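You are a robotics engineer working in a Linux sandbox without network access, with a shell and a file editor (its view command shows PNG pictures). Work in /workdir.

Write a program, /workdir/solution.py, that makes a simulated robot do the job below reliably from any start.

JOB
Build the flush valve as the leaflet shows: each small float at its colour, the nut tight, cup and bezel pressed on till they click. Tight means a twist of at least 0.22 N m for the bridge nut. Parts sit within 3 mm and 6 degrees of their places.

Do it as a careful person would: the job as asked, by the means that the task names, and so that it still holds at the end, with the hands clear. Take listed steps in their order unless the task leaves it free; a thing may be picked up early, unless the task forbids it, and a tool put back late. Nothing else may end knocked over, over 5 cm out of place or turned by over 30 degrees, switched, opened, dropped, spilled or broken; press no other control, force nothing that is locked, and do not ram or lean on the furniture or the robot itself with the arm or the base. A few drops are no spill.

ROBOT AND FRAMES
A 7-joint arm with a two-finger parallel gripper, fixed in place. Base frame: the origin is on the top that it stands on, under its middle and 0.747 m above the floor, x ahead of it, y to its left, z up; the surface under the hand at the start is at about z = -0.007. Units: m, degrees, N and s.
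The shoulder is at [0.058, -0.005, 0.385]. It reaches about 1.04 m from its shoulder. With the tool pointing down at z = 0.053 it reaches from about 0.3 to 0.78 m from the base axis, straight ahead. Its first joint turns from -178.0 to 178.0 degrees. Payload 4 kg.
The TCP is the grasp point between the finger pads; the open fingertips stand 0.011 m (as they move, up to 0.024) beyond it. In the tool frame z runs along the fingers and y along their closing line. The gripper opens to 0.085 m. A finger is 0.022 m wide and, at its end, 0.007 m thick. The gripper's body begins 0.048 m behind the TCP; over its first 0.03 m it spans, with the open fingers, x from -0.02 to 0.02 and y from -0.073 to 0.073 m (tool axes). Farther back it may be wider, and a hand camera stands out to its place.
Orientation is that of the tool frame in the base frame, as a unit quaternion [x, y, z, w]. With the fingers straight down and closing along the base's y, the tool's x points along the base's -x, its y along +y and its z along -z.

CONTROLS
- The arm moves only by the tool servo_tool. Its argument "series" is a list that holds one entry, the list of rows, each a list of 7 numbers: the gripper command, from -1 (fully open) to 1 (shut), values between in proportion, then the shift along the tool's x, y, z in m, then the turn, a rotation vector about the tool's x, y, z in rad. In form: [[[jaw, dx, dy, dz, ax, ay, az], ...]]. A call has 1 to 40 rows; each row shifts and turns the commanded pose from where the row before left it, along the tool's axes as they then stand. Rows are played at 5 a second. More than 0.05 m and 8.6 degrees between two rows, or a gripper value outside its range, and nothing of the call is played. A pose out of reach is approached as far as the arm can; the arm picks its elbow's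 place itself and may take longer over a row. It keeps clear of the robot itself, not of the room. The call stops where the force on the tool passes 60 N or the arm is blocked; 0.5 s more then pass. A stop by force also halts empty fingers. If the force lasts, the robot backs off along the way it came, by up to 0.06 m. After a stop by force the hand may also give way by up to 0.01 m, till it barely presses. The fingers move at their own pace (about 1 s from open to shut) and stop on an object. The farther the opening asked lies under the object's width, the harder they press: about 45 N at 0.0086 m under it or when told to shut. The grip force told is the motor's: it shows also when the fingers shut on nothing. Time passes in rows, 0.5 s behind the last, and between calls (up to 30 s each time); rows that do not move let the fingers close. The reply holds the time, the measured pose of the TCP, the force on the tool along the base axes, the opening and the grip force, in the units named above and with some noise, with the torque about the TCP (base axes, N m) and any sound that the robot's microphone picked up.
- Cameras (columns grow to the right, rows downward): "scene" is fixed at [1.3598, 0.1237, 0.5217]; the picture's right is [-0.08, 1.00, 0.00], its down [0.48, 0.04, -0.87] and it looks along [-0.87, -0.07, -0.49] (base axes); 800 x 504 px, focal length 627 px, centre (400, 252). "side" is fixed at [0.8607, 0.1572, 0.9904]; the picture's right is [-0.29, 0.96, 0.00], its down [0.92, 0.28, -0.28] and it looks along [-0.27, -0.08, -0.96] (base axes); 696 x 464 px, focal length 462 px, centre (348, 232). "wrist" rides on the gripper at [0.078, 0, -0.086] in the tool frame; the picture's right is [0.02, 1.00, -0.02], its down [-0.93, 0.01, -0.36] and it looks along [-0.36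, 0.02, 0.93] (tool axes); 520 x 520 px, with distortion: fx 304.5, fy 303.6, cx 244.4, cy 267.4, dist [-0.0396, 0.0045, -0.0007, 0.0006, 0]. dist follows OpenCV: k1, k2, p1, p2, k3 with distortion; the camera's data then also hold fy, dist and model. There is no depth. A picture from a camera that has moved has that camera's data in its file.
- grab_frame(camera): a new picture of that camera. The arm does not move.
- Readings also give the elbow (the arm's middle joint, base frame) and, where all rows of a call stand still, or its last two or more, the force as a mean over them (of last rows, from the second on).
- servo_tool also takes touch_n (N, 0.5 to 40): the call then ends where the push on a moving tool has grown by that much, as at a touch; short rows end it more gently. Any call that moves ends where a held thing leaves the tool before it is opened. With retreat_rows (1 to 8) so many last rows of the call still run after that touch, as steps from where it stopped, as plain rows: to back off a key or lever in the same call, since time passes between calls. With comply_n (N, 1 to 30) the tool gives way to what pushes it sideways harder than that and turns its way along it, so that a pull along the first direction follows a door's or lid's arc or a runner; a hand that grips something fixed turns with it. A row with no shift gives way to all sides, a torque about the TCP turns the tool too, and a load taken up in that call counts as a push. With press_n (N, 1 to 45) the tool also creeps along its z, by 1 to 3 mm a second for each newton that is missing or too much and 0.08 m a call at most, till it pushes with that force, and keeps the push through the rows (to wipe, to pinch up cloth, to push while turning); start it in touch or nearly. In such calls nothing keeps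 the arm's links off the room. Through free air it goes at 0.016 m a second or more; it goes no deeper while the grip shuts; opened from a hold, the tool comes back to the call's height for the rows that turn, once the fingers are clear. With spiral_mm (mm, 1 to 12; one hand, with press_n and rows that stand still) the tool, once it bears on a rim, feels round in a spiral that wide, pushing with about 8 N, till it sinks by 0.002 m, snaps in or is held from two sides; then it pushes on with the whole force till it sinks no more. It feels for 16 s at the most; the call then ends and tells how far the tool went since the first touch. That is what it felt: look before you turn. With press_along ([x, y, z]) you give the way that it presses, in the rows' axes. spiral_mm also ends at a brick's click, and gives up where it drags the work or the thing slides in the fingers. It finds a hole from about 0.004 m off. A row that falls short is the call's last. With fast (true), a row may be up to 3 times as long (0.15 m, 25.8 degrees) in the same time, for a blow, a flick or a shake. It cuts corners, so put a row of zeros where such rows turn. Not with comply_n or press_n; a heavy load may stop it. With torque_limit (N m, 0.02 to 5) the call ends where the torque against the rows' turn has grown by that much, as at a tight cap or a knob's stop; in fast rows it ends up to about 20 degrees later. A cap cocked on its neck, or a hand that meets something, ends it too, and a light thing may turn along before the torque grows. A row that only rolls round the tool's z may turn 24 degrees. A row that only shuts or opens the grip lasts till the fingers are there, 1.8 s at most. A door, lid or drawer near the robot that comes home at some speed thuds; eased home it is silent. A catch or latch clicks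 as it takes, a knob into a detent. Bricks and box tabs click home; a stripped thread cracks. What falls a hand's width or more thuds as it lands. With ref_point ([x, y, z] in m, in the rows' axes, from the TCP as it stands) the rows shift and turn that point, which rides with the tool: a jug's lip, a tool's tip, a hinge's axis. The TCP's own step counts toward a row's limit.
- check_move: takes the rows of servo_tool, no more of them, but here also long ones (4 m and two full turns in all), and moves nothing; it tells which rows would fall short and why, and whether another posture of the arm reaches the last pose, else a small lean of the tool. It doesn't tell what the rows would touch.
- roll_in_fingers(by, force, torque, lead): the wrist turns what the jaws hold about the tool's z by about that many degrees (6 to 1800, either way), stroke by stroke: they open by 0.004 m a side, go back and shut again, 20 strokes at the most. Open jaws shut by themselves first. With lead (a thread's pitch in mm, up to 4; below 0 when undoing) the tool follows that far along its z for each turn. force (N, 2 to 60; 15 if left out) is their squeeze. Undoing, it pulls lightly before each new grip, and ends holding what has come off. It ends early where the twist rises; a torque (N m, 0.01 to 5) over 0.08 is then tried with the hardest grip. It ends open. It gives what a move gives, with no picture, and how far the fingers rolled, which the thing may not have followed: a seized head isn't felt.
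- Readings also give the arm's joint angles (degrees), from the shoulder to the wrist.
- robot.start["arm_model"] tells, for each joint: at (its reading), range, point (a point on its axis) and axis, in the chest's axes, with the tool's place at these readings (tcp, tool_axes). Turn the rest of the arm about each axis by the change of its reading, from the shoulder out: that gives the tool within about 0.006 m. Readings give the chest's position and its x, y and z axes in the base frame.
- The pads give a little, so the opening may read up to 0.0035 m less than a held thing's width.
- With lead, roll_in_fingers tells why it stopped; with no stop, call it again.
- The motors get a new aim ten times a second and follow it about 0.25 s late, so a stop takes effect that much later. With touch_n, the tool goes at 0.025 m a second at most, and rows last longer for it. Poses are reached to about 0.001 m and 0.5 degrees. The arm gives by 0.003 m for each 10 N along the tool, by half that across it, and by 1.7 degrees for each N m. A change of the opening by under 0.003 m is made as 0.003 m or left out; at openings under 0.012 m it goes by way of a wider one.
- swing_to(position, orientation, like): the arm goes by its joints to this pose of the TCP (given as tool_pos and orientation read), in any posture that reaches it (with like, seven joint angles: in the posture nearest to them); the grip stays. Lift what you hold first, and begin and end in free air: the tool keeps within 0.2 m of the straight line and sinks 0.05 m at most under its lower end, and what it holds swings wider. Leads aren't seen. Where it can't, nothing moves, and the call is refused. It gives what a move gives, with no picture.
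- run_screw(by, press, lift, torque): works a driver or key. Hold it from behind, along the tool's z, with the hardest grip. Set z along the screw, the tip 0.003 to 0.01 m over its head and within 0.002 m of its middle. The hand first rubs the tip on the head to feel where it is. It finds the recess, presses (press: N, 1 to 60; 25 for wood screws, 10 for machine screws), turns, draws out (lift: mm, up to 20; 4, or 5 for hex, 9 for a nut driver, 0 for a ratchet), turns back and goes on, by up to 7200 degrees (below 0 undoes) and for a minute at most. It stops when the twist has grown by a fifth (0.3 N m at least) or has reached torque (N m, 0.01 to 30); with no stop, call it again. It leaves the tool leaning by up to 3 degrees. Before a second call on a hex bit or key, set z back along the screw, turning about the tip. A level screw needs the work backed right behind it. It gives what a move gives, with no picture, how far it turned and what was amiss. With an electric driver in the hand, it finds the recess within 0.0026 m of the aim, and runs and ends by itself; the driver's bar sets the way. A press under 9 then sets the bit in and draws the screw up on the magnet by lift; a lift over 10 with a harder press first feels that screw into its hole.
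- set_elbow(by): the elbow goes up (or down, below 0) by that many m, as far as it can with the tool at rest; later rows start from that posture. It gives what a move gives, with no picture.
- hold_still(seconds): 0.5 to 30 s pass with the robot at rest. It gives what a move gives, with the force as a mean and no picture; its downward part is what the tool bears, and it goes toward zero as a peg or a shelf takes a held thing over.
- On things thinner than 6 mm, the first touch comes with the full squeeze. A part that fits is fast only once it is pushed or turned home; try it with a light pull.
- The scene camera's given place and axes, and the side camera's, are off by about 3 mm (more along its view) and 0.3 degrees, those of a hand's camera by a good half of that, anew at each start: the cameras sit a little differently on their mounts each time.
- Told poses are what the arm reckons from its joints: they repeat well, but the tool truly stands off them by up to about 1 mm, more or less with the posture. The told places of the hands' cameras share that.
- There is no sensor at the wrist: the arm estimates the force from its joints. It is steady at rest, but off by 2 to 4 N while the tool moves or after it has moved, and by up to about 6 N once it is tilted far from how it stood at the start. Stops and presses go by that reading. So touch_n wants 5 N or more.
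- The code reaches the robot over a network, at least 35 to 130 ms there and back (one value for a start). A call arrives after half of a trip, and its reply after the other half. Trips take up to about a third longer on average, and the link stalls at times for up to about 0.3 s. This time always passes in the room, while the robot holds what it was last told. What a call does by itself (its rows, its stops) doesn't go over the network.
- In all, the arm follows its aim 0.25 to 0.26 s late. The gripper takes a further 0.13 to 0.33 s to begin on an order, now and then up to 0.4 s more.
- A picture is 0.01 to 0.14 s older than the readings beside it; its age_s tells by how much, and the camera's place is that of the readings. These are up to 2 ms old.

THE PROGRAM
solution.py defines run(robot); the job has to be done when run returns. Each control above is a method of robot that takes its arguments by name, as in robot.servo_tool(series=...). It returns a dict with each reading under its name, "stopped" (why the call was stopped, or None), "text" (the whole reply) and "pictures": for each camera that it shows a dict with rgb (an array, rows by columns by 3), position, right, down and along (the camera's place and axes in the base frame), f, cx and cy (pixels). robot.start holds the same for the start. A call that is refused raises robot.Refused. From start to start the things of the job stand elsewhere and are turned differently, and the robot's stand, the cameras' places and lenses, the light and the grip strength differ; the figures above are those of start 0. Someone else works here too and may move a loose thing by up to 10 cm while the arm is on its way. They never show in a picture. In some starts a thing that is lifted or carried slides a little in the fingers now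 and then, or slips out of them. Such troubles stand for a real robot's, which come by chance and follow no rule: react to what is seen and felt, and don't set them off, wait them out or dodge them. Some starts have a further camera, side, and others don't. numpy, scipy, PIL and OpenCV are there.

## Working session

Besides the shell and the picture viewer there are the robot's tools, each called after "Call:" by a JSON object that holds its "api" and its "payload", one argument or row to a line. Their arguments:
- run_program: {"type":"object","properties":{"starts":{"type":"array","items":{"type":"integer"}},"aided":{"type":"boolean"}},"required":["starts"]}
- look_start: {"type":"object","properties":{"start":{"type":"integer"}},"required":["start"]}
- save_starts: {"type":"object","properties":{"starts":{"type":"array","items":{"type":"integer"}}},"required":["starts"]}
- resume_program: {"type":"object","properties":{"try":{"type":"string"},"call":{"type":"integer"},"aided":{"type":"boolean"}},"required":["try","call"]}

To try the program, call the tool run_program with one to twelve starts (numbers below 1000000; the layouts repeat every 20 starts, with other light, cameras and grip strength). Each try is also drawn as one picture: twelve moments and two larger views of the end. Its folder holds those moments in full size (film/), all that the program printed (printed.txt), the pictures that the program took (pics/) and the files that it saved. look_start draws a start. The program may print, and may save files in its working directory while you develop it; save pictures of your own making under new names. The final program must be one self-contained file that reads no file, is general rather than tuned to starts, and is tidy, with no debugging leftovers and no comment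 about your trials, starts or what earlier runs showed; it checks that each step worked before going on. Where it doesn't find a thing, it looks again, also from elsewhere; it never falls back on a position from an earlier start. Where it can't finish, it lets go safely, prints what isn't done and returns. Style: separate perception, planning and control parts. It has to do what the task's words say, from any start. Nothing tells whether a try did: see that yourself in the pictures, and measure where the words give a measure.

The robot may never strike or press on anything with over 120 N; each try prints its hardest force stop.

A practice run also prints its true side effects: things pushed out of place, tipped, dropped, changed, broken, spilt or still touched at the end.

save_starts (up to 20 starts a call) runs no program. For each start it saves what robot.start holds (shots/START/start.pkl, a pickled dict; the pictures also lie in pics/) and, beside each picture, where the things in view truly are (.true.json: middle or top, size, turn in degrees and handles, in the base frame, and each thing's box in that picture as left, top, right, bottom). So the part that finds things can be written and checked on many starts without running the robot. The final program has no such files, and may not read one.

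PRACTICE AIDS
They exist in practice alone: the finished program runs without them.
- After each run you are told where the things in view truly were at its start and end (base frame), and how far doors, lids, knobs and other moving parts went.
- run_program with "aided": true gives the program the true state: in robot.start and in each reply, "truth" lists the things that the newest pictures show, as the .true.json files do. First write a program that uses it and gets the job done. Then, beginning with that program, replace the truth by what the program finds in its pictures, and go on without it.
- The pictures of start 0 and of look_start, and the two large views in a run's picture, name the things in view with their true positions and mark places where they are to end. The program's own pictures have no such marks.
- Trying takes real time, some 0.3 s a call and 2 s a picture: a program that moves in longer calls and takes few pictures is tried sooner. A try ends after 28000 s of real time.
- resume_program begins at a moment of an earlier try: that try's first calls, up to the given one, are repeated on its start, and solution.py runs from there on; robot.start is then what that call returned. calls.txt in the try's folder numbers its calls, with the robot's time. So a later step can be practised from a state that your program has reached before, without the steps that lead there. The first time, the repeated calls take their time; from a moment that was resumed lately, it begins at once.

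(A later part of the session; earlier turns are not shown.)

```bash
cd /workdir && cat src/00_head* src/10_* src/11_* src/12_* src/14_*
```

```text
"""Builds the flush valve from its loose parts, in the leaflet's order.

The file has four parts:
  models      the shapes of the kit and of the hand
  perception  finds and measures those shapes in pictures
  planning    chooses grasps, views and arm postures that are clear of everything
  control     moves the arm and runs the steps, checking each before the next

Lengths are in metres and angles in radians, unless a name says otherwise.
"""
import copy
from contextlib import suppress
from dataclasses import dataclass, field, replace
from functools import cached_property
from itertools import islice, product
from types import SimpleNamespace

import cv2
import numpy as np
from scipy.spatial import cKDTree
from scipy.spatial.transform import Rotation

MM = 0.001
DEG = np.pi / 180
UP = np.array([0.0, 0.0, 1.0])
FLAT = np.array([1.0, 1.0, 0.0])
PIXEL_SHIFT = 0.5


def turn(vector):
    """Rotation matrix of a rotation vector."""
    return cv2.Rodrigues(np.asarray(vector, float))[0]


def turns_about(axis, angles):
    cross = np.cross(np.eye(3), axis)
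    return np.eye(3) + np.sin(angles)[:, None, None] * cross + (1 - np.cos(angles))[:, None, None] * (cross @ cross)


def turn_vector(matrix):
    return Rotation.from_matrix(matrix).as_rotvec()


def unit(vectors):
    return vectors / np.maximum(np.linalg.norm(vectors, axis=-1, keepdims=True), 1e-12)


def wrap(angle):
    return (angle + np.pi) % (2 * np.pi) - np.pi


def bearing(vector):
    return float(np.arctan2(vector[1], vector[0]))


def level_distance(a, b):
    return float(np.hypot(a[0] - b[0], a[1] - b[1]))


# ======================================================================================================
# Models
# ======================================================================================================

class Shape:
    """A union of upright tubes and of boxes, given in millimetres at the kit's nominal size.

    tubes: (x, y, bore radius, outer radius, bottom, top) and boxes: (x0, x1, y0, y1, z0, z1); a seventh
    number rounds the top edge. circles: (x, y, z, radius) and lines: (start, end) are further edges.
    """

    def __init__(self, tubes=(), boxes=(), circles=(), lines=()):
        tubes, boxes = (np.array([(*row, 0)[:7] for row in rows], float).reshape(-1, 7) * MM for rows in (tubes, boxes))
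        self.tubes, self.boxes = tubes[:, :6], boxes[:, :6].reshape(-1, 3, 2)
        rings = [(*circle, 0) for circle in np.array(circles, float).reshape(-1, 4) * MM]
        self.columns = np.array([*self.tubes, *((x, y, 0, r, z, z) for x, y, z, r, _ in rings)]).reshape(-1, 6)
        for x, y, bore, outer, bottom, top, rounding in tubes:
            rings += [(x, y, top, outer, rounding), (x, y, bottom, outer, 0)]
            rings += [(x, y, z, bore, 0) for z in (top, bottom) if bore > 0]
        self.rings = [ring for ring in rings if rings.count(ring) == 1]
        self.lines = [(start, end, 0) for start, end in np.array(lines, float).reshape(-1, 2, 3) * MM]
        for x0, x1, y0, y1, z0, z1, rounding in boxes:
            corners = [(x0, y0), (x1, y0), (x1, y1), (x0, y1)]
            for a, b in zip(corners, corners[1:] + corners[:1]):
                self.lines += [(np.array([*a, z1]), np.array([*b, z1]), rounding),
                               (np.array([*a, z0]), np.array([*b, z0]), 0)]
        self.height = max([*self.columns[:, 5], *self.boxes[:, 2, 1]], default=0.0)
        self.radius = max([*self.tubes[:, 3], *np.hypot(self.boxes[:, 0, 1], self.boxes[:, 1, 1])], default=0.0)
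        spans = [[(x - r, x + r), (y - r, y + r), (bottom, top)] for x, y, _, r, bottom, top in self.columns]
        self.corners = np.array([corner for span in (*self.boxes, *spans) for corner in product(*span)])

    def outline(self, eye):
        """Points on the edges that show from `eye`, their tangents and the number of the edge of each."""
        edges = []
        for x, y, z, r, rounding in self.rings:
            angles = np.linspace(0, 2 * np.pi, int(np.clip(r / MM * 5, 20, 72)), endpoint=False)
            cos, sin, zero = np.cos(angles), np.sin(angles), 0 * angles
            edges.append((np.stack([x + r * cos, y + r * sin, z + zero], 1), np.stack([-sin, cos, zero], 1), rounding))
        lines = list(self.lines)
        for x, y, _, r, bottom, top in self.tubes:
            away = level_distance(eye, (x, y))
            for side in (-1, 1) if away > 1.2 * r else ():
                angle = bearing(eye[:2] - (x, y)) + side * np.arccos(r / away)
                foot = np.array([x + r * np.cos(angle), y + r * np.sin(angle), 0])
                lines.append((foot + bottom * UP, foot + top * UP, 0))
        for start, end, rounding in lines:
            count = int(np.clip(np.linalg.norm(end - start) / (1.5 * MM), 3, 36))
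            share = (np.arange(count)[:, None] + 1) / (count + 1)
            edges.append((start + share * (end - start), np.tile(unit(end - start), (count, 1)), rounding))
        points, tangents = np.vstack([edge[0] for edge in edges]), np.vstack([edge[1] for edge in edges])
        numbers = np.repeat(np.arange(len(edges)), [len(edge[0]) for edge in edges])
        rounding = np.array([edge[2] for edge in edges])[numbers]
        seen = ~self.hides(points, eye, -0.15 * MM) & ~self.hides(points + unit(eye - points) * MM, eye, -0.01 * MM)
        # A rounded edge shows only on the far side, where the line of sight grazes it.
        outward, grazed = np.cross(tangents, UP), unit(np.cross(tangents, eye - points))
        seen &= (rounding == 0) | (grazed[:, 2] > 0)
        points = points + rounding[:, None] * (grazed - outward - UP)
        return points[seen], tangents[seen], numbers[seen]

    def core(self):
        """Points within the material; wherever they show in a picture, it has the shape's colour."""
        angles = np.linspace(0, 2 * np.pi, 16, endpoint=False)
        ring = np.c_[np.cos(angles), np.sin(angles), 0 * angles]
        return np.vstack([(x, y, top - MM) + ring * (bore + outer) / 2 for x, y, bore, outer, _, top in self.tubes]
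                         + [box[:, 1] * (0.8 * ring + UP) for box in self.boxes])

    def hides(self, points, eye, grow):
        """Whether the shape, grown by a margin, lies between each point and the eye."""
        rays = eye - points
        rays = np.where(np.abs(rays) < 1e-9, 1e-9, rays)
        hidden = np.zeros(len(points), bool)
        for x, y, bore, outer, bottom, top in self.tubes:
            spans = (np.array([bottom - grow, top + grow]) - points[:, 2:]) / rays[:, 2:]
            first, last = np.maximum(spans.min(1), 0), np.minimum(spans.max(1), 1)
            start, slope = points[:, :2] - (x, y), rays[:, :2]
            nearest = np.clip(-(start * slope).sum(1) / (slope * slope).sum(1), first, last)
            near, a, b = (np.linalg.norm(start + slope * t[:, None], axis=1) for t in (nearest, first, last))
            hidden |= (first < last) & (near < outer + grow) & ((np.maximum(a, b) > bore - grow) | (bore == 0))
        for box in self.boxes:
            spans = (box + (-grow, grow) - points[:, :, None]) / rays[:, :, None]
            hidden |= np.maximum(spans.min(2).max(1), 0) < np.minimum(spans.max(2).min(1), 1)
        return hidden

    def distance(self, points):
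        """Distance of points from the shape with its bores filled; below zero inside."""
        px, py, pz = along = np.ascontiguousarray(points.T)
        overs = [np.array([np.sqrt((px - x) ** 2 + (py - y) ** 2) - outer, np.maximum(bottom - pz, pz - top)])
                 for x, y, _, outer, bottom, top in self.columns]
        overs += [np.maximum(box[:, :1] - along, along - box[:, 1:]) for box in self.boxes]
        return np.min([np.sqrt((np.maximum(over, 0) ** 2).sum(0)) + np.minimum(over.max(0), 0) for over in overs], 0)


@dataclass
class Solid:
    """A shape at a place: `pos` is the middle of its underside."""
    shape: Shape
    pos: np.ndarray
    rot: np.ndarray = field(default_factory=lambda: np.eye(3))
    scale: float = 1.0

    def to_base(self, local):
        return self.pos + self.scale * np.asarray(local) @ self.rot.T

    def to_local(self, points):
        return (points - self.pos) @ self.rot / self.scale

    def hides(self, points, eye):
        return self.shape.hides(self.to_local(points), self.to_local(eye), 1.2 * MM)

    def distance(self, points):
        return self.scale * self.shape.distance(self.to_local(points))

    def bounds(self, margin):
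        corners = self.to_base(self.shape.corners)
        return corners.min(0) - margin, corners.max(0) + margin

    def moved(self, shift=(0, 0, 0), spin=(0, 0, 0), about=None, growth=0.0):
        about = self.pos if about is None else about
        rot = turn(spin)
        return Solid(self.shape, about + shift + rot @ (self.pos - about), rot @ self.rot, self.scale + growth)

    def upside_down(self):
        return self.moved(spin=self.rot[:, 1] * np.pi, about=self.middle)

    def carried_by(self, pos, rot):
        """This solid, given in a frame at (pos, rot), in the base frame."""
        return Solid(self.shape, pos + rot @ self.pos, rot @ self.rot, self.scale)

    def seen_from(self, pos, rot):
        """This solid in the frame at (pos, rot)."""
        return Solid(self.shape, rot.T @ (self.pos - pos), rot.T @ self.rot, self.scale)

    @property
    def height(self):
        return self.scale * self.shape.height

    @property
    def radius(self):
        return self.scale * self.shape.radius

    @property
    def axis(self):
        return self.rot[:, 2]

    @property
    def middle(self):
        return self.pos + self.axis * self.height / 2

    @property
    def top(self):
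        return self.pos + self.axis * self.height

    @property
    def lean(self):
        """The angle between the axis and the vertical."""
        return float(np.arccos(np.clip(self.axis[2], -1, 1)))

    @property
    def highest(self):
        return self.middle[2] + abs(self.axis[2]) * self.height / 2 + np.sin(self.lean) * self.radius

    @property
    def yaw(self):
        return bearing(self.rot[:, 0])


@dataclass(eq=False)
class Part:
    """A part of the kit. Its sizes are millimetres at the kit's nominal size.

    post: what it goes onto, the tube or the rod at a colour mark. entry and seat: the height of its underside
    over the body's where it first meets the valve, and where it ends. width and grip_height: how wide it is
    where the pads take it, and how far down on it they reach. best_tilt: the hand's tilt that suits it best.
    run: how far over its seat it rests until it is screwed or pressed home.
    """
    name: str
    shape: Shape
    colour: tuple
    post: str
    entry: float
    seat: float
    width: float
    grip_height: float
    best_tilt: float = 30 * DEG
    fastening: str = "loose"
    run: float = 0.0
    is_soft: bool = False

    @property
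    def is_round(self):
        return not len(self.shape.boxes)

    @property
    def fits_either_way_up(self):
        return len(self.shape.tubes) < 2


def turned(*tubes, **further):
    return Shape(tubes=[(0, 0, *tube) for tube in tubes], **further)


ROD_OFFSET, ROD_TOP, SHOULDER_TOP, NECK_TOP, CUP_TOP, RING_TOP = 50, 140, 122, 168, 186, 199
NUT_PITCH, TIGHT_TORQUE = 1.5, 0.22
BODY = Shape(
    tubes=[(0, 0, 0, 30.9, 16, 31.7), (0, 0, 0, 12.9, 31.7, SHOULDER_TOP, 0.01), (0, 0, 0, 10, SHOULDER_TOP, 165, 0.01),
           (-ROD_OFFSET, 0, 0, 2.9, 33, 135, 0.01), (ROD_OFFSET, 0, 0, 2.9, 33, 135, 0.01)],
    boxes=[(-78, 78, -58.2, 58.2, 0.8, 16, 5), (-61.4, 61.4, -11.5, 11.5, 16, 33, 2.5)],
    circles=[(0, 0, NECK_TOP, 8.7), (-ROD_OFFSET, 0, 139.8, 1.9), (ROD_OFFSET, 0, 139.8, 1.9)])
PLATE, PLATE_COLOUR = Shape(boxes=[(-78, 78, -58, 58, 0, 12)]), (88, 118, 148)
BRIDGE = Shape(boxes=[(-62, 62, -19, 19, 0, 9)], circles=[(0, 0, 9, 10.7), (-50, 0, 9, 3.7), (50, 0, 9, 3.7)])
PARTS = [
    Part("valve seal", turned((13.9, 27.8, 0, 3.4), (13.9, 17.6, 3.4, 12.5)), colour=(150, 66, 54),
         post="tube", entry=NECK_TOP, seat=32, width=36, grip_height=4.6, best_tilt=38 * DEG, is_soft=True),
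    Part("valve piston", turned((13.7, 27, 0, 4.7), (13.7, 21.8, 4.7, 25.6)), colour=(140, 153, 156),
         post="tube", entry=NECK_TOP, seat=45, width=44, grip_height=8),
    Part("main float", turned((13.7, 25.8, 0, 39.4)), colour=(68, 120, 190),
         post="tube", entry=NECK_TOP, seat=71, width=52, grip_height=16),
    Part("short float stop", turned((3.5, 8, 0, 19.2)), colour=(210, 210, 192),
         post="orange", entry=ROD_TOP, seat=32, width=16, grip_height=5),
    Part("long float stop", turned((3.5, 8, 0, 45.6)), colour=(210, 210, 192),
         post="green", entry=ROD_TOP, seat=32, width=16, grip_height=20),
    Part("full flush float", turned((3.5, 14.9, 0, 27.4)), colour=(212, 133, 60),
         post="orange", entry=ROD_TOP, seat=52, width=30, grip_height=8),
    Part("half flush float", turned((3.5, 14.9, 0, 27.4)), colour=(84, 153, 98),
         post="green", entry=ROD_TOP, seat=78, width=30, grip_height=8),
    Part("valve bridge", BRIDGE, colour=(230, 236, 237),
         post="tube", entry=NECK_TOP, seat=SHOULDER_TOP, width=38, grip_height=2.5, best_tilt=0),
    Part("bridge nut", turned((10.5, 20, 0, 13.2)), colour=(228, 211, 83),
         post="tube", entry=NECK_TOP, seat=131, width=40, grip_height=3, best_tilt=0, fastening="screwed", run=5),
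    Part("button cup", turned((0, 21.2, 0, 15.3), (21.15, 24.05, 15.3, 29)), colour=(192, 197, 193),
         post="tube", entry=NECK_TOP, seat=156.5, width=48, grip_height=13, fastening="pressed", run=2),
    Part("ring button", turned((9.55, 20.1, 0, 25)), colour=(88, 93, 86),
         post="tube", entry=CUP_TOP, seat=172, width=40.4, grip_height=15),
    Part("centre button", turned((0, 8.7, 0, 34)), colour=(65, 153, 154),
         post="tube", entry=RING_TOP, seat=171.5, width=17.5, grip_height=21),
    Part("button bezel", turned((24.5, 28, 0, 13), (21.3, 27.8, 13, 14.9)), colour=(215, 195, 100),
         post="tube", entry=CUP_TOP, seat=176, width=57, grip_height=3, fastening="pressed", run=2),
]
CUP, RING_BUTTON, CENTRE_BUTTON, BEZEL = PARTS[-4:]
# The parts that are aimed by the topmost fitted part, since that hides much of the body.
GUIDES = {RING_BUTTON: CUP, CENTRE_BUTTON: RING_BUTTON, BEZEL: CENTRE_BUTTON}
# The wide, close-fitting parts, which may need a twist to get over a rim.
CLOSE_FITS = (RING_BUTTON, BEZEL)
LEAFLET = Shape(boxes=[(-210, 210, 0, 297, -1, 0), (-190, 190, 0, 210, -140, 0)])
LEAFLET_SLOPE = 62 * DEG
ROBOT_STAND = Shape(boxes=[(-130, 130, -130, 210, 0, 100)],
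                    tubes=[(60, 0, 0, 50, 100, 430), (-30, 160, 0, 32, 100, 900)])
TRAY_FLOOR, TRAY_RIM, TRAY_HALF_SIZES = 4 * MM, 12 * MM, ((0.09, 0.122), (0.122, 0.16))


def tray_rim(half_width, half_length):
    """The four walls of a tray."""
    x, y, top = half_width / MM, half_length / MM, TRAY_RIM / MM
    return Shape(boxes=[(-x, x, -y, 5 - y, 0, top), (-x, x, y - 5, y, 0, top),
                        (-x, 5 - x, -y, y, 0, top), (x - 5, x, -y, y, 0, top)])


FULL_OPENING = 85 * MM
PAD_HALF_WIDTH = 11 * MM
# The palm, the box behind it, the camera on its bracket and the wrist's sensor bar (mm, tool frame).
PALM_BOX = (-20, 20, -24, 24, -78, -48)
HAND_BOXES = [PALM_BOX, (-21, 21, -43, 43, -100, -62), (-54, -28, -26, 26, -119, -81),
              (36, 70, -10, 10, -124, -98), (62, 101, -18, 18, -116, -79), (30, 80, -48, 48, -163, -137)]


def tip_reach(opening):
    """How far the fingertips stand beyond the TCP; they swing forward on their links as they close."""
    return float(np.sqrt(57.15 ** 2 - (opening / MM / 2 - 5) ** 2) - 32.2) * MM


def finger_boxes(opening):
    """The pads with their links, in millimetres in the tool frame."""
    half, tip = opening / MM / 2, tip_reach(opening) / MM
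    boxes = []
    finger = [(11.3, half, half + 7.5, tip - 37.5, tip), (7.5, half + 6, half + 14, tip - 40, tip - 7),
              (19.5, half + 1, half + 14, tip - 60, tip - 37), (13.5, half + 12, half + 31, tip - 60, tip - 42),
              (19.5, 20, max(half + 32, 64), -90, tip - 58)]
    for width, inner, outer, back, front in finger:
        boxes += [(-width, width, inner, outer, back, front), (-width, width, -outer, -inner, back, front)]
    return boxes


def pad_outline(opening):
    """The edges of the fully opened pads as the hand's camera sees them."""
    lines = []
    for side in (-1, 1):
        face, strip_in, strip_out = (side * (opening / MM / 2 + depth) for depth in (0, 1.28, 6.34))
        lines += [((11, strip_in, -26), (11, strip_in, 6)), ((11, strip_out, -26), (11, strip_out, 6)),
                  ((11, strip_in, -26.5), (11, strip_out, -26.5)), ((10.5, face, 8.1), (10.5, strip_out, 8.1)),
                  ((-7, face, 11.3), (7, face, 11.3)), ((-11.3, face, -25), (-11.3, face, 6))]
    return Shape(lines=lines)


@dataclass
class Obstacle:
    solid: Solid
    margin: float


class Workplace:
    """What is known of the things on the table."""

    def __init__(self):
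        self.table_z, self.scale = -7 * MM, 1.0
        self.body, self.posts = None, {"tube": 0}
        self.loose, self.last_seen, self.fitted, self.off_centre = {}, {}, [], {}
        self.trays, self.fixtures = [], [Obstacle(Solid(ROBOT_STAND, np.zeros(3)), 0.02)]

    def measure_by(self, body):
        """Takes the kit's size and the table's height from the valve's body."""
        self.body, self.scale, self.table_z = body, body.scale, body.pos[2]

    def move_body(self, body):
        self.body = replace(body, pos=body.pos * FLAT + self.table_z * UP)

    def with_body(self, body):
        place = copy.copy(self)
        place.body = body
        return place

    def ground(self, point):
        """The height of what lies under a point: a tray's floor or the table."""
        in_tray = any((np.abs(tray.to_local(point)) < tray.shape.boxes.max((0, 2)))[:2].all() for tray in self.trays)
        return self.table_z + TRAY_FLOOR * in_tray

    def seat(self, part, height=None):
        """The part on its post, at its seat or at another height."""
        spot = np.array([self.posts[part.post], 0, part.seat if height is None else height]) * MM
        return Solid(part.shape, self.body.to_base(spot + self.off_centre.get(part, 0)), self.body.rot, self.scale)

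    def is_on_valve(self, solid):
        return self.body.distance(solid.middle[None])[0] < 0.02 and solid.middle[2] > self.table_z + 0.03

    def valve(self):
        return ([self.body] if self.body else []) + [self.seat(part) for part in self.fitted]

    def valve_top(self):
        return max(solid.top[2] for solid in self.valve())

    def valve_range(self):
        """The room in which the valve stands even if someone has pushed it aside."""
        if self.body is None:
            return []
        top = self.valve_top() - self.body.pos[2]
        return [Obstacle(Solid(turned((0, 170, 0, ROD_TOP * self.scale), (0, 130, 0, top / MM)), self.body.pos), 0.0)]

    def obstacles(self, without=None, valve_margin=8 * MM):
        return (self.fixtures + [Obstacle(tray, 0.5 * MM) for tray in self.trays]
                + [Obstacle(solid, valve_margin) for solid in self.valve()]
                + [Obstacle(solid, 3 * MM) for part, solid in self.loose.items() if part is not without])
```

```bash
cd /workdir && cat src/32_* src/34_* src/40_* src/42_* src/44_*
```

```text
TRAVEL_STEP, TRAVEL_TURN, LEAST_SLACK, AMPLE_ROOM = 0.025, 7 * DEG, 1.5 * DEG, 0.02


def fill_with_balls(shape):
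    """Balls (x, y, z, radius) that fill a shape's boxes, with bare points on their corners."""
    balls = []
    for box in shape.boxes:
        sizes = box[:, 1] - box[:, 0]
        radius = sizes.min() / 2
        counts = 1 + np.ceil((sizes / radius - 2) / 1.6 - 1e-6).astype(int)
        ticks = [np.linspace(low + radius, high - radius, count) for (low, high), count in zip(box, counts)]
        for spots, size in ((ticks, radius), (box, 0.0)):
            balls += [(*centre, size) for centre in np.stack(np.meshgrid(*spots), -1).reshape(-1, 3)]
    return np.array(balls).reshape(-1, 4)


def hand_balls(opening, held=None):
    """The hand, the wrist and what the fingers hold, as balls in the tool frame."""
    balls = [fill_with_balls(Shape(boxes=HAND_BOXES + finger_boxes(opening))),
             [(0, 0, -z, 0.042 if z < 0.26 else 0.055) for z in np.arange(0.115, 0.33, 0.025)]]
    if held is not None:
        rim = held.to_base(held.shape.outline(-UP)[0][::3])
        balls.append(np.c_[rim, np.zeros(len(rim))])
    return np.vstack(balls)


def clearances(centres, radii, obstacles):
    """For each set of balls (first axis), the least room beyond the obstacles' margins."""
    radii, points = np.broadcast_to(radii, centres.shape[:-1]).ravel(), centres.reshape(-1, 3)
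    room, lows, highs = np.full(len(points), AMPLE_ROOM), points.T - radii, points.T + radii
    for obstacle in obstacles:
        low, high = obstacle.solid.bounds(obstacle.margin + AMPLE_ROOM)
        near = np.flatnonzero(np.all([(highs[k] > low[k]) & (lows[k] < high[k]) for k in range(3)], 0))
        if len(near):
            room[near] = np.minimum(room[near], obstacle.solid.distance(points[near]) - radii[near] - obstacle.margin)
    return room.reshape(len(centres), -1).min(1)


def balls_at(balls, pos, rot):
    """The balls' centres with the tool at each pose."""
    return pos[..., None, :] + balls[:, :3] @ np.swapaxes(rot, -1, -2)


def straight(start, end, rot):
    """Poses along a line, without the first."""
    spots = np.linspace(start, end, 2 + int(np.linalg.norm(end - start) / TRAVEL_STEP))[1:]
    return spots, np.tile(rot, (len(spots), 1, 1))


def arc(start, start_rot, end, end_rot, long_way):
    """Poses round the base from one pose to another, without the first; the hand turns the short or the long way."""
    round_base, turning = bearing(end) - bearing(start), heading_of(end_rot) - heading_of(start_rot)
    twist = wrap(turning - round_base)
    sweep = round_base + twist - long_way * np.copysign(2 * np.pi, twist)
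    lean = turn_vector(turn(-UP * turning) @ end_rot @ start_rot.T)
    radii = np.hypot(*start[:2]), np.hypot(*end[:2])
    length = np.linalg.norm([max(radii) * round_base, radii[1] - radii[0], end[2] - start[2]])
    steps = max(length / TRAVEL_STEP, (abs(sweep) + np.linalg.norm(lean)) / TRAVEL_TURN)
    shares = np.linspace(0, 1, 2 + int(steps))[1:]
    radius, angle, z = (np.array([radii[0], bearing(start), start[2]])
                        + np.outer(shares, [radii[1] - radii[0], round_base, end[2] - start[2]])).T
    return (np.c_[radius * np.cos(angle), radius * np.sin(angle), z],
            np.array([turn(UP * sweep * share) @ turn(lean * share) @ start_rot for share in shares]))


@dataclass
class Reach:
    """Places that the TCP visits in turn with one orientation. `way` holds the poses that lead to the first."""
    path: np.ndarray
    rot: np.ndarray
    cost: float = 0.0
    grasp: Solid = None
    gap: float = 0.0
    way: tuple = None


class Space:
    """Tells where the arm can be, and how it gets there, without touching the things of the workplace."""

    FOREARM_RADIUS = 0.055
    EASY_RADIUS = 0.55

    def __init__(self, kinematics, place):
        self.kinematics, self.place = kinematics, place

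    def room(self, pos, rot, balls, obstacles):
        centres = balls_at(balls, pos, rot)
        lowest = (centres[..., 2] - balls[:, 3]).reshape(len(centres), -1).min(1)
        return np.where(lowest < self.place.table_z, -1.0, clearances(centres, balls[:, 3], obstacles))

    def rank(self, reaches, balls, obstacles):
        """The reaches that are clear and within the joints' ranges, cheapest first."""
        if not reaches:
            return []
        paths, rots = np.array([r.path for r in reaches]), np.array([r.rot for r in reaches])
        room = self.room(paths, rots[:, None], balls, obstacles)
        slack = np.min([self.kinematics.best_slack(paths[:, stage], rots) for stage in range(paths.shape[1])], 0)
        cost = (np.array([r.cost for r in reaches]) + 6 * np.exp(-np.maximum(room, 0) / (4 * MM))
                + 4 * np.exp(-np.maximum(slack, 0) / (6 * DEG)))
        return [replace(reaches[k], cost=cost[k]) for k in np.argsort(cost) if room[k] > 0 and slack[k] > LEAST_SLACK]

    def ways(self, pos, rot, reach, balls):
        """Ways for the hand that go up, across and down to a reach, lowest first.

        Across, they pass over wherever the valve may have been pushed to meanwhile.
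        """
        goal, obstacles = reach.path[0], self.place.obstacles()
        allowed = np.minimum(self.room(np.array([pos, goal]), np.array([rot, reach.rot]), balls, obstacles) - 2 * MM, 0)
        for level in self.place.table_z + np.array([0.0, 0.16, 0.2, 0.23, 0.26, 0.3, 0.35, 0.42]):
            for pull in (0.0, 1.5):
                tops = []
                for end in (pos, goal):
                    rise, inward = max(level - end[2], 0), self.EASY_RADIUS * unit(end * FLAT) - end * FLAT
                    tops.append(end + rise * UP + min(pull * rise, 1) * inward)
                up, down = straight(pos, tops[0], rot), straight(tops[1], goal, reach.rot)
                if any(self.room(*leg, balls, obstacles).min() < least for leg, least in zip((up, down), allowed)):
                    continue
                for long_way in (False, True):
                    across = arc(tops[0], rot, tops[1], reach.rot, long_way)
                    if self.room(*across, balls, obstacles + self.place.valve_range()).min() > 5 * MM:
                        yield tuple(np.concatenate(column) for column in zip(up, across, down))

    def route(self, arm, reaches, balls):
        """The best of the reaches that the arm can get to and go through from where it is, with its way."""
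        options, obstacles = [], self.place.obstacles()
        for reach in reaches[:24]:
            if options and reach.cost > min(option.cost for option in options) - 0.8:
                break
            ways = list(islice(self.ways(arm.aim_pos, arm.aim_rot, reach, balls), 6))
            runs = [(np.r_[spots, reach.path], np.r_[rots, [reach.rot] * len(reach.path)]) for spots, rots in ways]
            for way, (postures, arrived) in zip(ways, self.kinematics.trace(arm.joints, runs)):
                slack = self.kinematics.slack(postures)
                forearm = clearances(self.kinematics.forearm_points(postures), self.FOREARM_RADIUS, obstacles)
                if arrived and slack.min() > min(LEAST_SLACK, slack[0]) - DEG and forearm.min() >= min(0, forearm[0]):
                    strain = len(way[0]) / 60 + 0.5 * (np.abs(postures[-1, 2::2]).max() / (120 * DEG)) ** 4
                    options.append(replace(reach, way=way, cost=reach.cost + strain))
        return min(options, key=lambda option: option.cost, default=None)

    def postures_over(self, reaches, height, balls):
        """Poses high over the reaches, each with a posture from which the arm has a way to them."""
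        for reach in reaches[:12]:
            pos = self.EASY_RADIUS * unit(reach.path[0] * FLAT) + height * UP
            for joints, arrived in zip(*self.kinematics.postures(pos[None], reach.rot[None])):
                arm = SimpleNamespace(aim_pos=pos, aim_rot=reach.rot, joints=joints)
                if arrived and self.kinematics.slack(joints[None])[0] > 0 and self.route(arm, [reach], balls):
                    yield pos, reach.rot, joints


HEADINGS = np.arange(0, 360, 15) * DEG


def plan_views(space, mount, eye, points):
    """Ways to hold the camera at `eye` so that it shows the points, best first."""
    fingers, reaches = Shape(boxes=finger_boxes(FULL_OPENING)), []
    aim, best_ray = unit(np.mean(points, 0) - eye), unit(mount.axes[2] - 0.2 * mount.axes[1])
    for heading in HEADINGS:
        for tilt in np.arange(-20, 71, 10) * DEG:
            rot = tool_frame(heading, tilt)
            pos, off_axis = eye - rot @ mount.eye, np.arccos(min(aim @ rot @ best_ray, 1))
            if off_axis < 25 * DEG:
                missed = 1 - mount.would_show(points, Solid(fingers, pos, rot)).mean()
                reaches.append(Reach(pos[None], rot, 10 * missed + 2 * off_axis))
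    return space.rank(reaches, hand_balls(FULL_OPENING) + (0, 0, 0, 0.01), space.place.obstacles())


# ======================================================================================================
# Control
# ======================================================================================================

class StepFailed(Exception):
    """A step did not work out."""


class Arm:
    """The robot's controls in the base frame. `pos` and `rot` are measured, `aim_pos` and `aim_rot` commanded."""

    MAX_ROWS = 40

    def __init__(self, robot):
        self.robot, self.jaw, self.clicked = robot, -1.0, False
        self.read(robot.start)
        self.aim_pos, self.aim_rot = self.pos, self.rot

    def read(self, reply):
        self.reply = reply
        self.pos, self.rot = np.array(reply["tool_pos"], float), Rotation.from_quat(reply["orientation"]).as_matrix()
        self.joints, self.force = np.radians(reply["joint angles"]), np.array(reply["force"], float)
        self.opening = reply["gripper_width"]
        self.let_go = "left the tool" in (reply.get("stopped") or "")
        self.clicked |= "snap" in (reply.get("heard") or "")

    def call(self, control, **arguments):
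        """Runs a control. Where the tool ends away from its aim, the next move starts from where it is."""
        self.read(getattr(self.robot, control)(**arguments))
        if self.reply["stopped"] or np.linalg.norm(self.pos - self.aim_pos) > 1.6 * MM:
            self.aim_pos = self.pos
        if np.linalg.norm(turn_vector(self.rot.T @ self.aim_rot)) > 0.8 * DEG:
            self.aim_rot = self.rot
        return self.reply

    def play(self, rows, **options):
        return self.call("servo_tool", series=[[[self.jaw, *map(float, row)] for row in rows]], **options)

    def follow(self, spots, rots, rest=1, **options):
        """Takes the tool through poses, one a row. Returns whether it went without being stopped."""
        for first in range(0, len(spots), self.MAX_ROWS - rest):
            rows = []
            for pos, rot in islice(zip(spots, rots), first, first + self.MAX_ROWS - rest):
                rows.append([*((pos - self.aim_pos) @ self.aim_rot), *turn_vector(self.aim_rot.T @ rot)])
                self.aim_pos, self.aim_rot = pos, rot
            if self.play(rows + [[0] * 6] * rest, **options)["stopped"]:
                return False
        return True

    def move(self, pos, rot=None, step=TRAVEL_STEP, **options):
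        """Moves the tool in a straight line, `step` a row."""
        spin = np.zeros(3) if rot is None else turn_vector(self.aim_rot.T @ rot)
        count = 1 + int(max(np.linalg.norm(pos - self.aim_pos) / step, np.linalg.norm(spin) / TRAVEL_TURN))
        rots = [self.aim_rot @ turn(spin * (k + 1) / count) for k in range(count)]
        return self.follow(np.linspace(self.aim_pos, pos, count + 1)[1:], rots, **options)

    def grip(self, opening):
        self.jaw = float(np.clip(1 - 2 * opening / FULL_OPENING, -1, 1))
        self.play([[0] * 6])

    def swing(self, pos, rot, joints):
        """Goes to a pose by the joints. Returns whether it got there."""
        try:
            self.call("swing_to", position=pos.tolist(), orientation=Rotation.from_matrix(rot).as_quat().tolist(),
                      like=np.degrees(joints).tolist())
        except self.robot.Refused:
            return False
        if not self.reply["stopped"]:
            self.aim_pos, self.aim_rot = pos, rot
        return not self.reply["stopped"]

    def frame(self, camera):
        return self.robot.grab_frame(camera=camera)["pictures"][camera]


class PartLost(StepFailed):
    """The part is no longer between the fingers."""


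class NoWay(StepFailed):
    """The hand can't get to where it is wanted."""


class Pilot:
    """Takes the hand, with its camera and whatever it holds, safely about the workplace."""

    CLEAR_HEIGHT = 0.4

    def __init__(self, robot):
        self.arm, self.place, self.hold = Arm(robot), Workplace(), None
        self.space = Space(Kinematics(robot.start), self.place)
        self.mount = CameraMount(robot.start["pictures"]["wrist"], self.arm)
        self.mount.measure_by_pads(robot.start["pictures"]["wrist"], self.arm.opening)

    def held(self):
        return self.hold.solid.carried_by(self.arm.pos, self.arm.rot)

    def look(self):
        """A picture from the hand's camera. A held part is checked in it."""
        data = self.arm.frame("wrist")
        if self.arm.opening > FULL_OPENING - 0.6 * MM and self.place.body is None:
            self.mount.measure_by_pads(data, self.arm.opening)
        picture = self.mount.picture(data, self.arm)
        if self.hold:
            if self.grip_is_empty() or not self.hold.follow(picture):
                self.place.last_seen[self.hold.part], self.hold = self.held().middle, None
                self.arm.call("hold_still", seconds=2)
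                raise PartLost("it slipped out of the fingers")
            picture.held = self.hold.solid.carried_by(picture.hand.pos, picture.hand.rot)
        return picture

    def grip_is_empty(self):
        return self.arm.opening < jaw_opening(self.hold.part, self.hold.solid) - 7 * MM

    def carry_out(self, motion):
        """Runs a motion and returns whether the way was free.

        The robot halts when the load on its fingers fades. That may be a lost part, but also the soft seal
        giving way or the fingertips coming off a rim, so the motion goes on if nothing is missing.
        """
        for _ in range(4):
            free, halted = motion(), self.arm.let_go
            if self.hold and (halted or self.grip_is_empty()):
                self.look()
            if not halted:
                break
        return free

    def expect_free(self, motion):
        if not self.carry_out(motion):
            raise StepFailed(f"the arm was stopped ({self.arm.reply['stopped']})")

    def feel(self, pos, step, force=7):
        """Moves until something is touched. Returns whether the way was free."""
        return self.carry_out(lambda: self.arm.move(pos, step=step, touch_n=force))

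    def move(self, pos, rot=None, step=TRAVEL_STEP):
        self.expect_free(lambda: self.arm.move(pos, rot, step))

    def follow(self, way):
        (spots, rots), arm = way, self.arm

        def onward():
            away = np.linalg.norm(spots - arm.aim_pos, axis=1) + 0.1 * np.linalg.norm(rots - arm.aim_rot, axis=(1, 2))
            first = away.argmin() if arm.let_go else 0
            return arm.follow(spots[first:], rots[first:])

        self.expect_free(onward)

    def rise_to(self, z, step=TRAVEL_STEP):
        if z > self.arm.aim_pos[2]:
            self.move(self.arm.aim_pos * FLAT + UP * z, step=step)

    def settle(self, pos, rot, sway=4 * MM):
        """Brings the fingertips, or the underside of what they hold, exactly to their place for a pose of the tool.

        The joints stick a little, but alike on the same way, so it comes the same way again with its aim corrected.
        """
        point = self.hold.solid.pos if self.hold else UP * tip_reach(self.arm.opening)
        way = np.outer([1, 1, 0, 0, 0, 0], sway * unit(np.cross(UP, pos))) + np.outer([6, 6, 6, 6, 3, 0], MM * UP)
        aim = pos
        for gain in (1.0, 0.6, 0.6, 0.5, 0.5):
            self.follow((aim + way, np.array([rot] * len(way))))
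            miss = FLAT * (self.arm.pos - pos + (self.arm.rot - rot) @ point)
            if np.linalg.norm(miss) < 0.28 * MM:
                return
            aim = aim - gain * miss

    def wiggle(self):
        """Twists the held part to and fro under a light push. Returns whether the arm's joints allowed it."""
        way = plan_wiggle(self.arm.aim_pos, self.arm.aim_rot, self.held().pos)
        possible = self.space.kinematics.can_follow(self.arm.joints, way)
        if possible:
            self.follow(way)
        return possible

    def travel(self, reaches):
        """Goes to the start of the best of the reaches that the arm can get to, and returns that one."""
        if not reaches:
            raise NoWay("there is no room for the hand")
        balls = hand_balls(self.arm.opening, self.hold and self.hold.solid)
        reach = self.space.route(self.arm, reaches, balls)
        if reach is None:
            self.change_posture(reaches, balls)
            reach = self.space.route(self.arm, reaches, balls)
        if reach is None:
            raise NoWay("the arm has no way there")
        self.follow(reach.way)
        return reach

    def change_posture(self, reaches, balls):
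        """High over the table, swings the arm into a posture from which one of the reaches can be had."""
        self.go_clear()
        for pos, rot, joints in self.space.postures_over(reaches, self.CLEAR_HEIGHT, balls):
            if self.carry_out(lambda: self.arm.swing(pos, rot, joints)):
                break

    def go_clear(self):
        """Takes the hand high over the table."""
        spot = Space.EASY_RADIUS * unit(self.arm.pos * FLAT) + UP * self.CLEAR_HEIGHT
        headings = heading_of(self.arm.rot) + np.array([0, 30, -30, 60, -60]) * DEG
        reaches = [Reach(spot[None], tool_frame(heading, 10 * DEG)) for heading in headings]
        reach = self.space.route(self.arm, reaches, hand_balls(self.arm.opening, self.hold and self.hold.solid))
        if reach is None:
            self.rise_to(self.CLEAR_HEIGHT)
        else:
            self.follow(reach.way)

    def view(self, eye, points):
        """A picture of the points from `eye` or, where the camera can't be there, from higher up and nearer in."""
        easy = Space.EASY_RADIUS * unit(eye * FLAT) + UP * max(eye[2], 0.5)
        for share in (0.0, 0.2, 0.5, 1.0):
            reaches = plan_views(self.space, self.mount, eye + share * (easy - eye), np.atleast_2d(points))
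            if len(reaches) > 2:
                break
        self.travel(reaches)
        if self.hold is None and self.arm.jaw > -1:
            self.arm.grip(FULL_OPENING)
        return self.look()


class Scout:
    """Looks for the things of the job and keeps the workplace up to date."""

    def __init__(self, pilot):
        self.pilot, self.place = pilot, pilot.place

    def unfitted(self):
        held = self.pilot.hold and self.pilot.hold.part
        return [part for part in PARTS if part not in self.place.fitted and part is not held]

    def survey(self):
        """Finds the body, the leaflet, the trays and the parts."""
        pilot, place = self.pilot, self.place
        pilot.rise_to(pilot.CLEAR_HEIGHT)
        side = 1 if pilot.arm.pos[1] > 0 else -1
        pictures = [self.overview(side * angle) for angle in (36 * DEG, 0, -36 * DEG)]
        body = find_body(pictures, place, REACH_AREA)
        for angle in (-side * 70 * DEG, side * 70 * DEG):
            if body is None or abs(angle - bearing(body.pos)) < 58 * DEG:
                pictures.append(self.overview(angle))
        for chosen in (pictures, *([picture] for picture in reversed(pictures))):
            body = body or find_body(chosen, place, REACH_AREA)
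        if body is None:
            raise StepFailed("the valve body is nowhere to be seen")
        place.measure_by(body)
        self.study_leaflet(pictures)
        self.study_body(pictures)
        for tray, score in find_trays(TopView(pictures, REACH_AREA, place.table_z + TRAY_RIM, 6 * MM), half_turn(4), 5):
            taken = any(level_distance(tray.pos, other.pos) < 0.2 for other in place.trays)
            if score > 0.45 and not taken and len(place.loose) < len(PARTS):
                self.study_tray(tray)

    def overview(self, angle):
        outward = np.array([np.cos(angle), np.sin(angle), 0])
        return self.pilot.view(0.48 * outward + 0.57 * UP, 0.58 * outward)

    def study_leaflet(self, overviews):
        """Finds where the leaflet stands, for the arm to keep clear of it."""
        place, scene = self.place, [Picture(self.pilot.arm.frame("scene"))]
        leaflet = find_leaflet(overviews + scene, place.table_z)
        if leaflet is None:
            leaflet = find_leaflet([self.overview(angle * DEG) for angle in (54, 18, -18, -54)] + scene, place.table_z)
        if leaflet is not None:
            place.fixtures.append(Obstacle(leaflet, 0.02))

    def study_body(self, overviews):
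        """Measures the body from both of its long sides and reads its colour marks."""
        place = self.place
        outline = np.array([(x, y, z) for x in (-0.08, 0.08) for y, z in ((-0.06, 0), (0.06, 0), (0, 0.17))])
        for along, aside, height in ((0, 0.12, 0.33), (0, 0.13, 0.32), (0.04, 0.15, 0.3), (-0.04, 0.16, 0.3)):
            pictures, before = [], place.body
            for side in (1, -1):
                eye = place.body.to_base((along, side * aside, height))
                pictures.append(self.pilot.view(eye, place.body.to_base(outline)))
                self.follow_body(pictures[-1])
            if level_distance(before.pos, place.body.pos) > 8 * MM:
                continue
            body, fit = refine(place.body, pictures, across=3 * MM, height=3 * MM, growth=0.02, reaches=WIDE_REACHES)
            redder = max((read_marks(body, picture) for picture in pictures), key=abs)
            if fit.support > BODY_SHOWN and abs(redder) > 0.1:
                body, spin = gauge_body(body, overviews + pictures)
                self.pilot.mount.turn_view(spin)
                place.measure_by(body)
                place.posts.update(orange=np.sign(redder) * ROD_OFFSET, green=-np.sign(redder) * ROD_OFFSET)
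                return
        raise StepFailed("the colour marks on the valve body can't be made out")

    def follow_body(self, picture):
        """Returns whether the picture shows the body where it was; if not, looks from above where it is now."""
        place, before = self.place, self.place.body
        body, fit = measure_body(place, [picture])
        if fit.support > BODY_SHOWN and level_distance(body.pos, before.pos) < 3 * MM:
            return True
        for offset in ((0, 0, 0.42), (-0.1, 0.1, 0.45), (-0.1, -0.1, 0.55)):
            body = find_body([self.pilot.view(before.pos + offset, before.pos)], place, around(before.pos, 0.3))
            if body is not None:
                place.move_body(body)
                return False
        raise StepFailed("the valve body is no longer to be seen")

    def expect_body(self, picture):
        """Passes on a picture that has to show the body where it was."""
        if not self.follow_body(picture):
            raise StepFailed("the valve is no longer where it was")
        return picture

    def inspect(self, part, pictures):
        """The part as it sits on its post. If the pictures leave a doubt, two more are taken."""
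        place = self.place
        if not pictures or not self.follow_body(pictures[-1]):
            pictures = self.view_post(part)
        solid, fit = find_on_post(part, pictures, place)
        if fit.support < STILL_THERE or not is_seated(solid, place.seat(part), part.run):
            pictures = pictures + self.view_post(part)
            solid, fit = find_on_post(part, pictures, place)
        seen = fit.support - colour_doubt(solid, part.colour, pictures) > 0.35
        if seen and solid.pos[2] < place.seat(part, part.entry - 3).pos[2]:
            return solid
        place.fitted.remove(part)
        place.last_seen[part] = solid.middle
        if seen:
            place.loose[part] = solid
        raise StepFailed("it is not on its post")

    def study_buttons(self):
        """Measures the centre button's place in the cup, whose rim shows round the buttons only from straight above."""
        place, top = self.place, self.place.seat(CENTRE_BUTTON).top
        pictures = [self.expect_body(self.pilot.view(top + 0.16 * UP, top))]
        place.off_centre.clear()
        shift = measure_fitted(CENTRE_BUTTON, pictures, place) - measure_fitted(CUP, pictures, place)
        place.off_centre[CENTRE_BUTTON] = place.body.to_local(place.body.pos + shift)

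    def view_post(self, part):
        seat = self.place.seat(part)
        over = seat.top * FLAT + UP * (self.place.valve_top() + 0.15)
        return [self.pilot.view(over + side * 0.09 * seat.rot[:, 1], seat.top) for side in (1, -1)]

    def view_twice(self, spot, apart, height=0.29):
        """Two pictures of the table round a spot."""
        patch = spot * FLAT + grid(0.15, 0.1)
        return [self.pilot.view(spot * FLAT + side * apart / 2 + height * UP, patch) for side in (1, -1)]

    def study_tray(self, guess):
        place, area = self.place, around(guess.pos, 0.23)
        pictures = self.view_twice(guess.pos, 0.12 * guess.rot[:, 1])
        yaws = guess.yaw + np.arange(-4, 4.5) * DEG
        (tray, score), = find_trays(TopView(pictures, area, place.table_z + TRAY_RIM, 2 * MM), yaws, 1)
        known = len(place.loose)
        place.trays.append(tray)
        update_parts(place, pictures, area, PARTS)
        if score < 0.55 or len(place.loose) <= known:
            place.trays.pop()

    def look_round(self, spot, reach):
        """A picture from where the hand is, in which the parts round a spot are checked."""
        picture = self.pilot.look()
        update_parts(self.place, [picture], around(spot, reach), self.unfitted())
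        return picture

    def search(self, part):
        """Returns whether a missing part is found: where it was, on the trays or round the valve."""
        place = self.place
        start = place.last_seen.get(part, place.body.pos)
        trays = [tray.pos for tray in place.trays]
        spots = sorted([start, place.body.pos] + trays, key=lambda spot: level_distance(spot, start))
        for height, spot in product((0.29, 0.45), spots + [(tray + place.body.pos) / 2 for tray in trays]):
            with suppress(NoWay):
                pictures = self.view_twice(spot, 0.1 * unit(np.cross(UP, spot)), height)
                update_parts(place, pictures, around(spot, 0.75 * height), self.unfitted(), fallen=[part])
            if part in place.loose:
                return True
        return False
```

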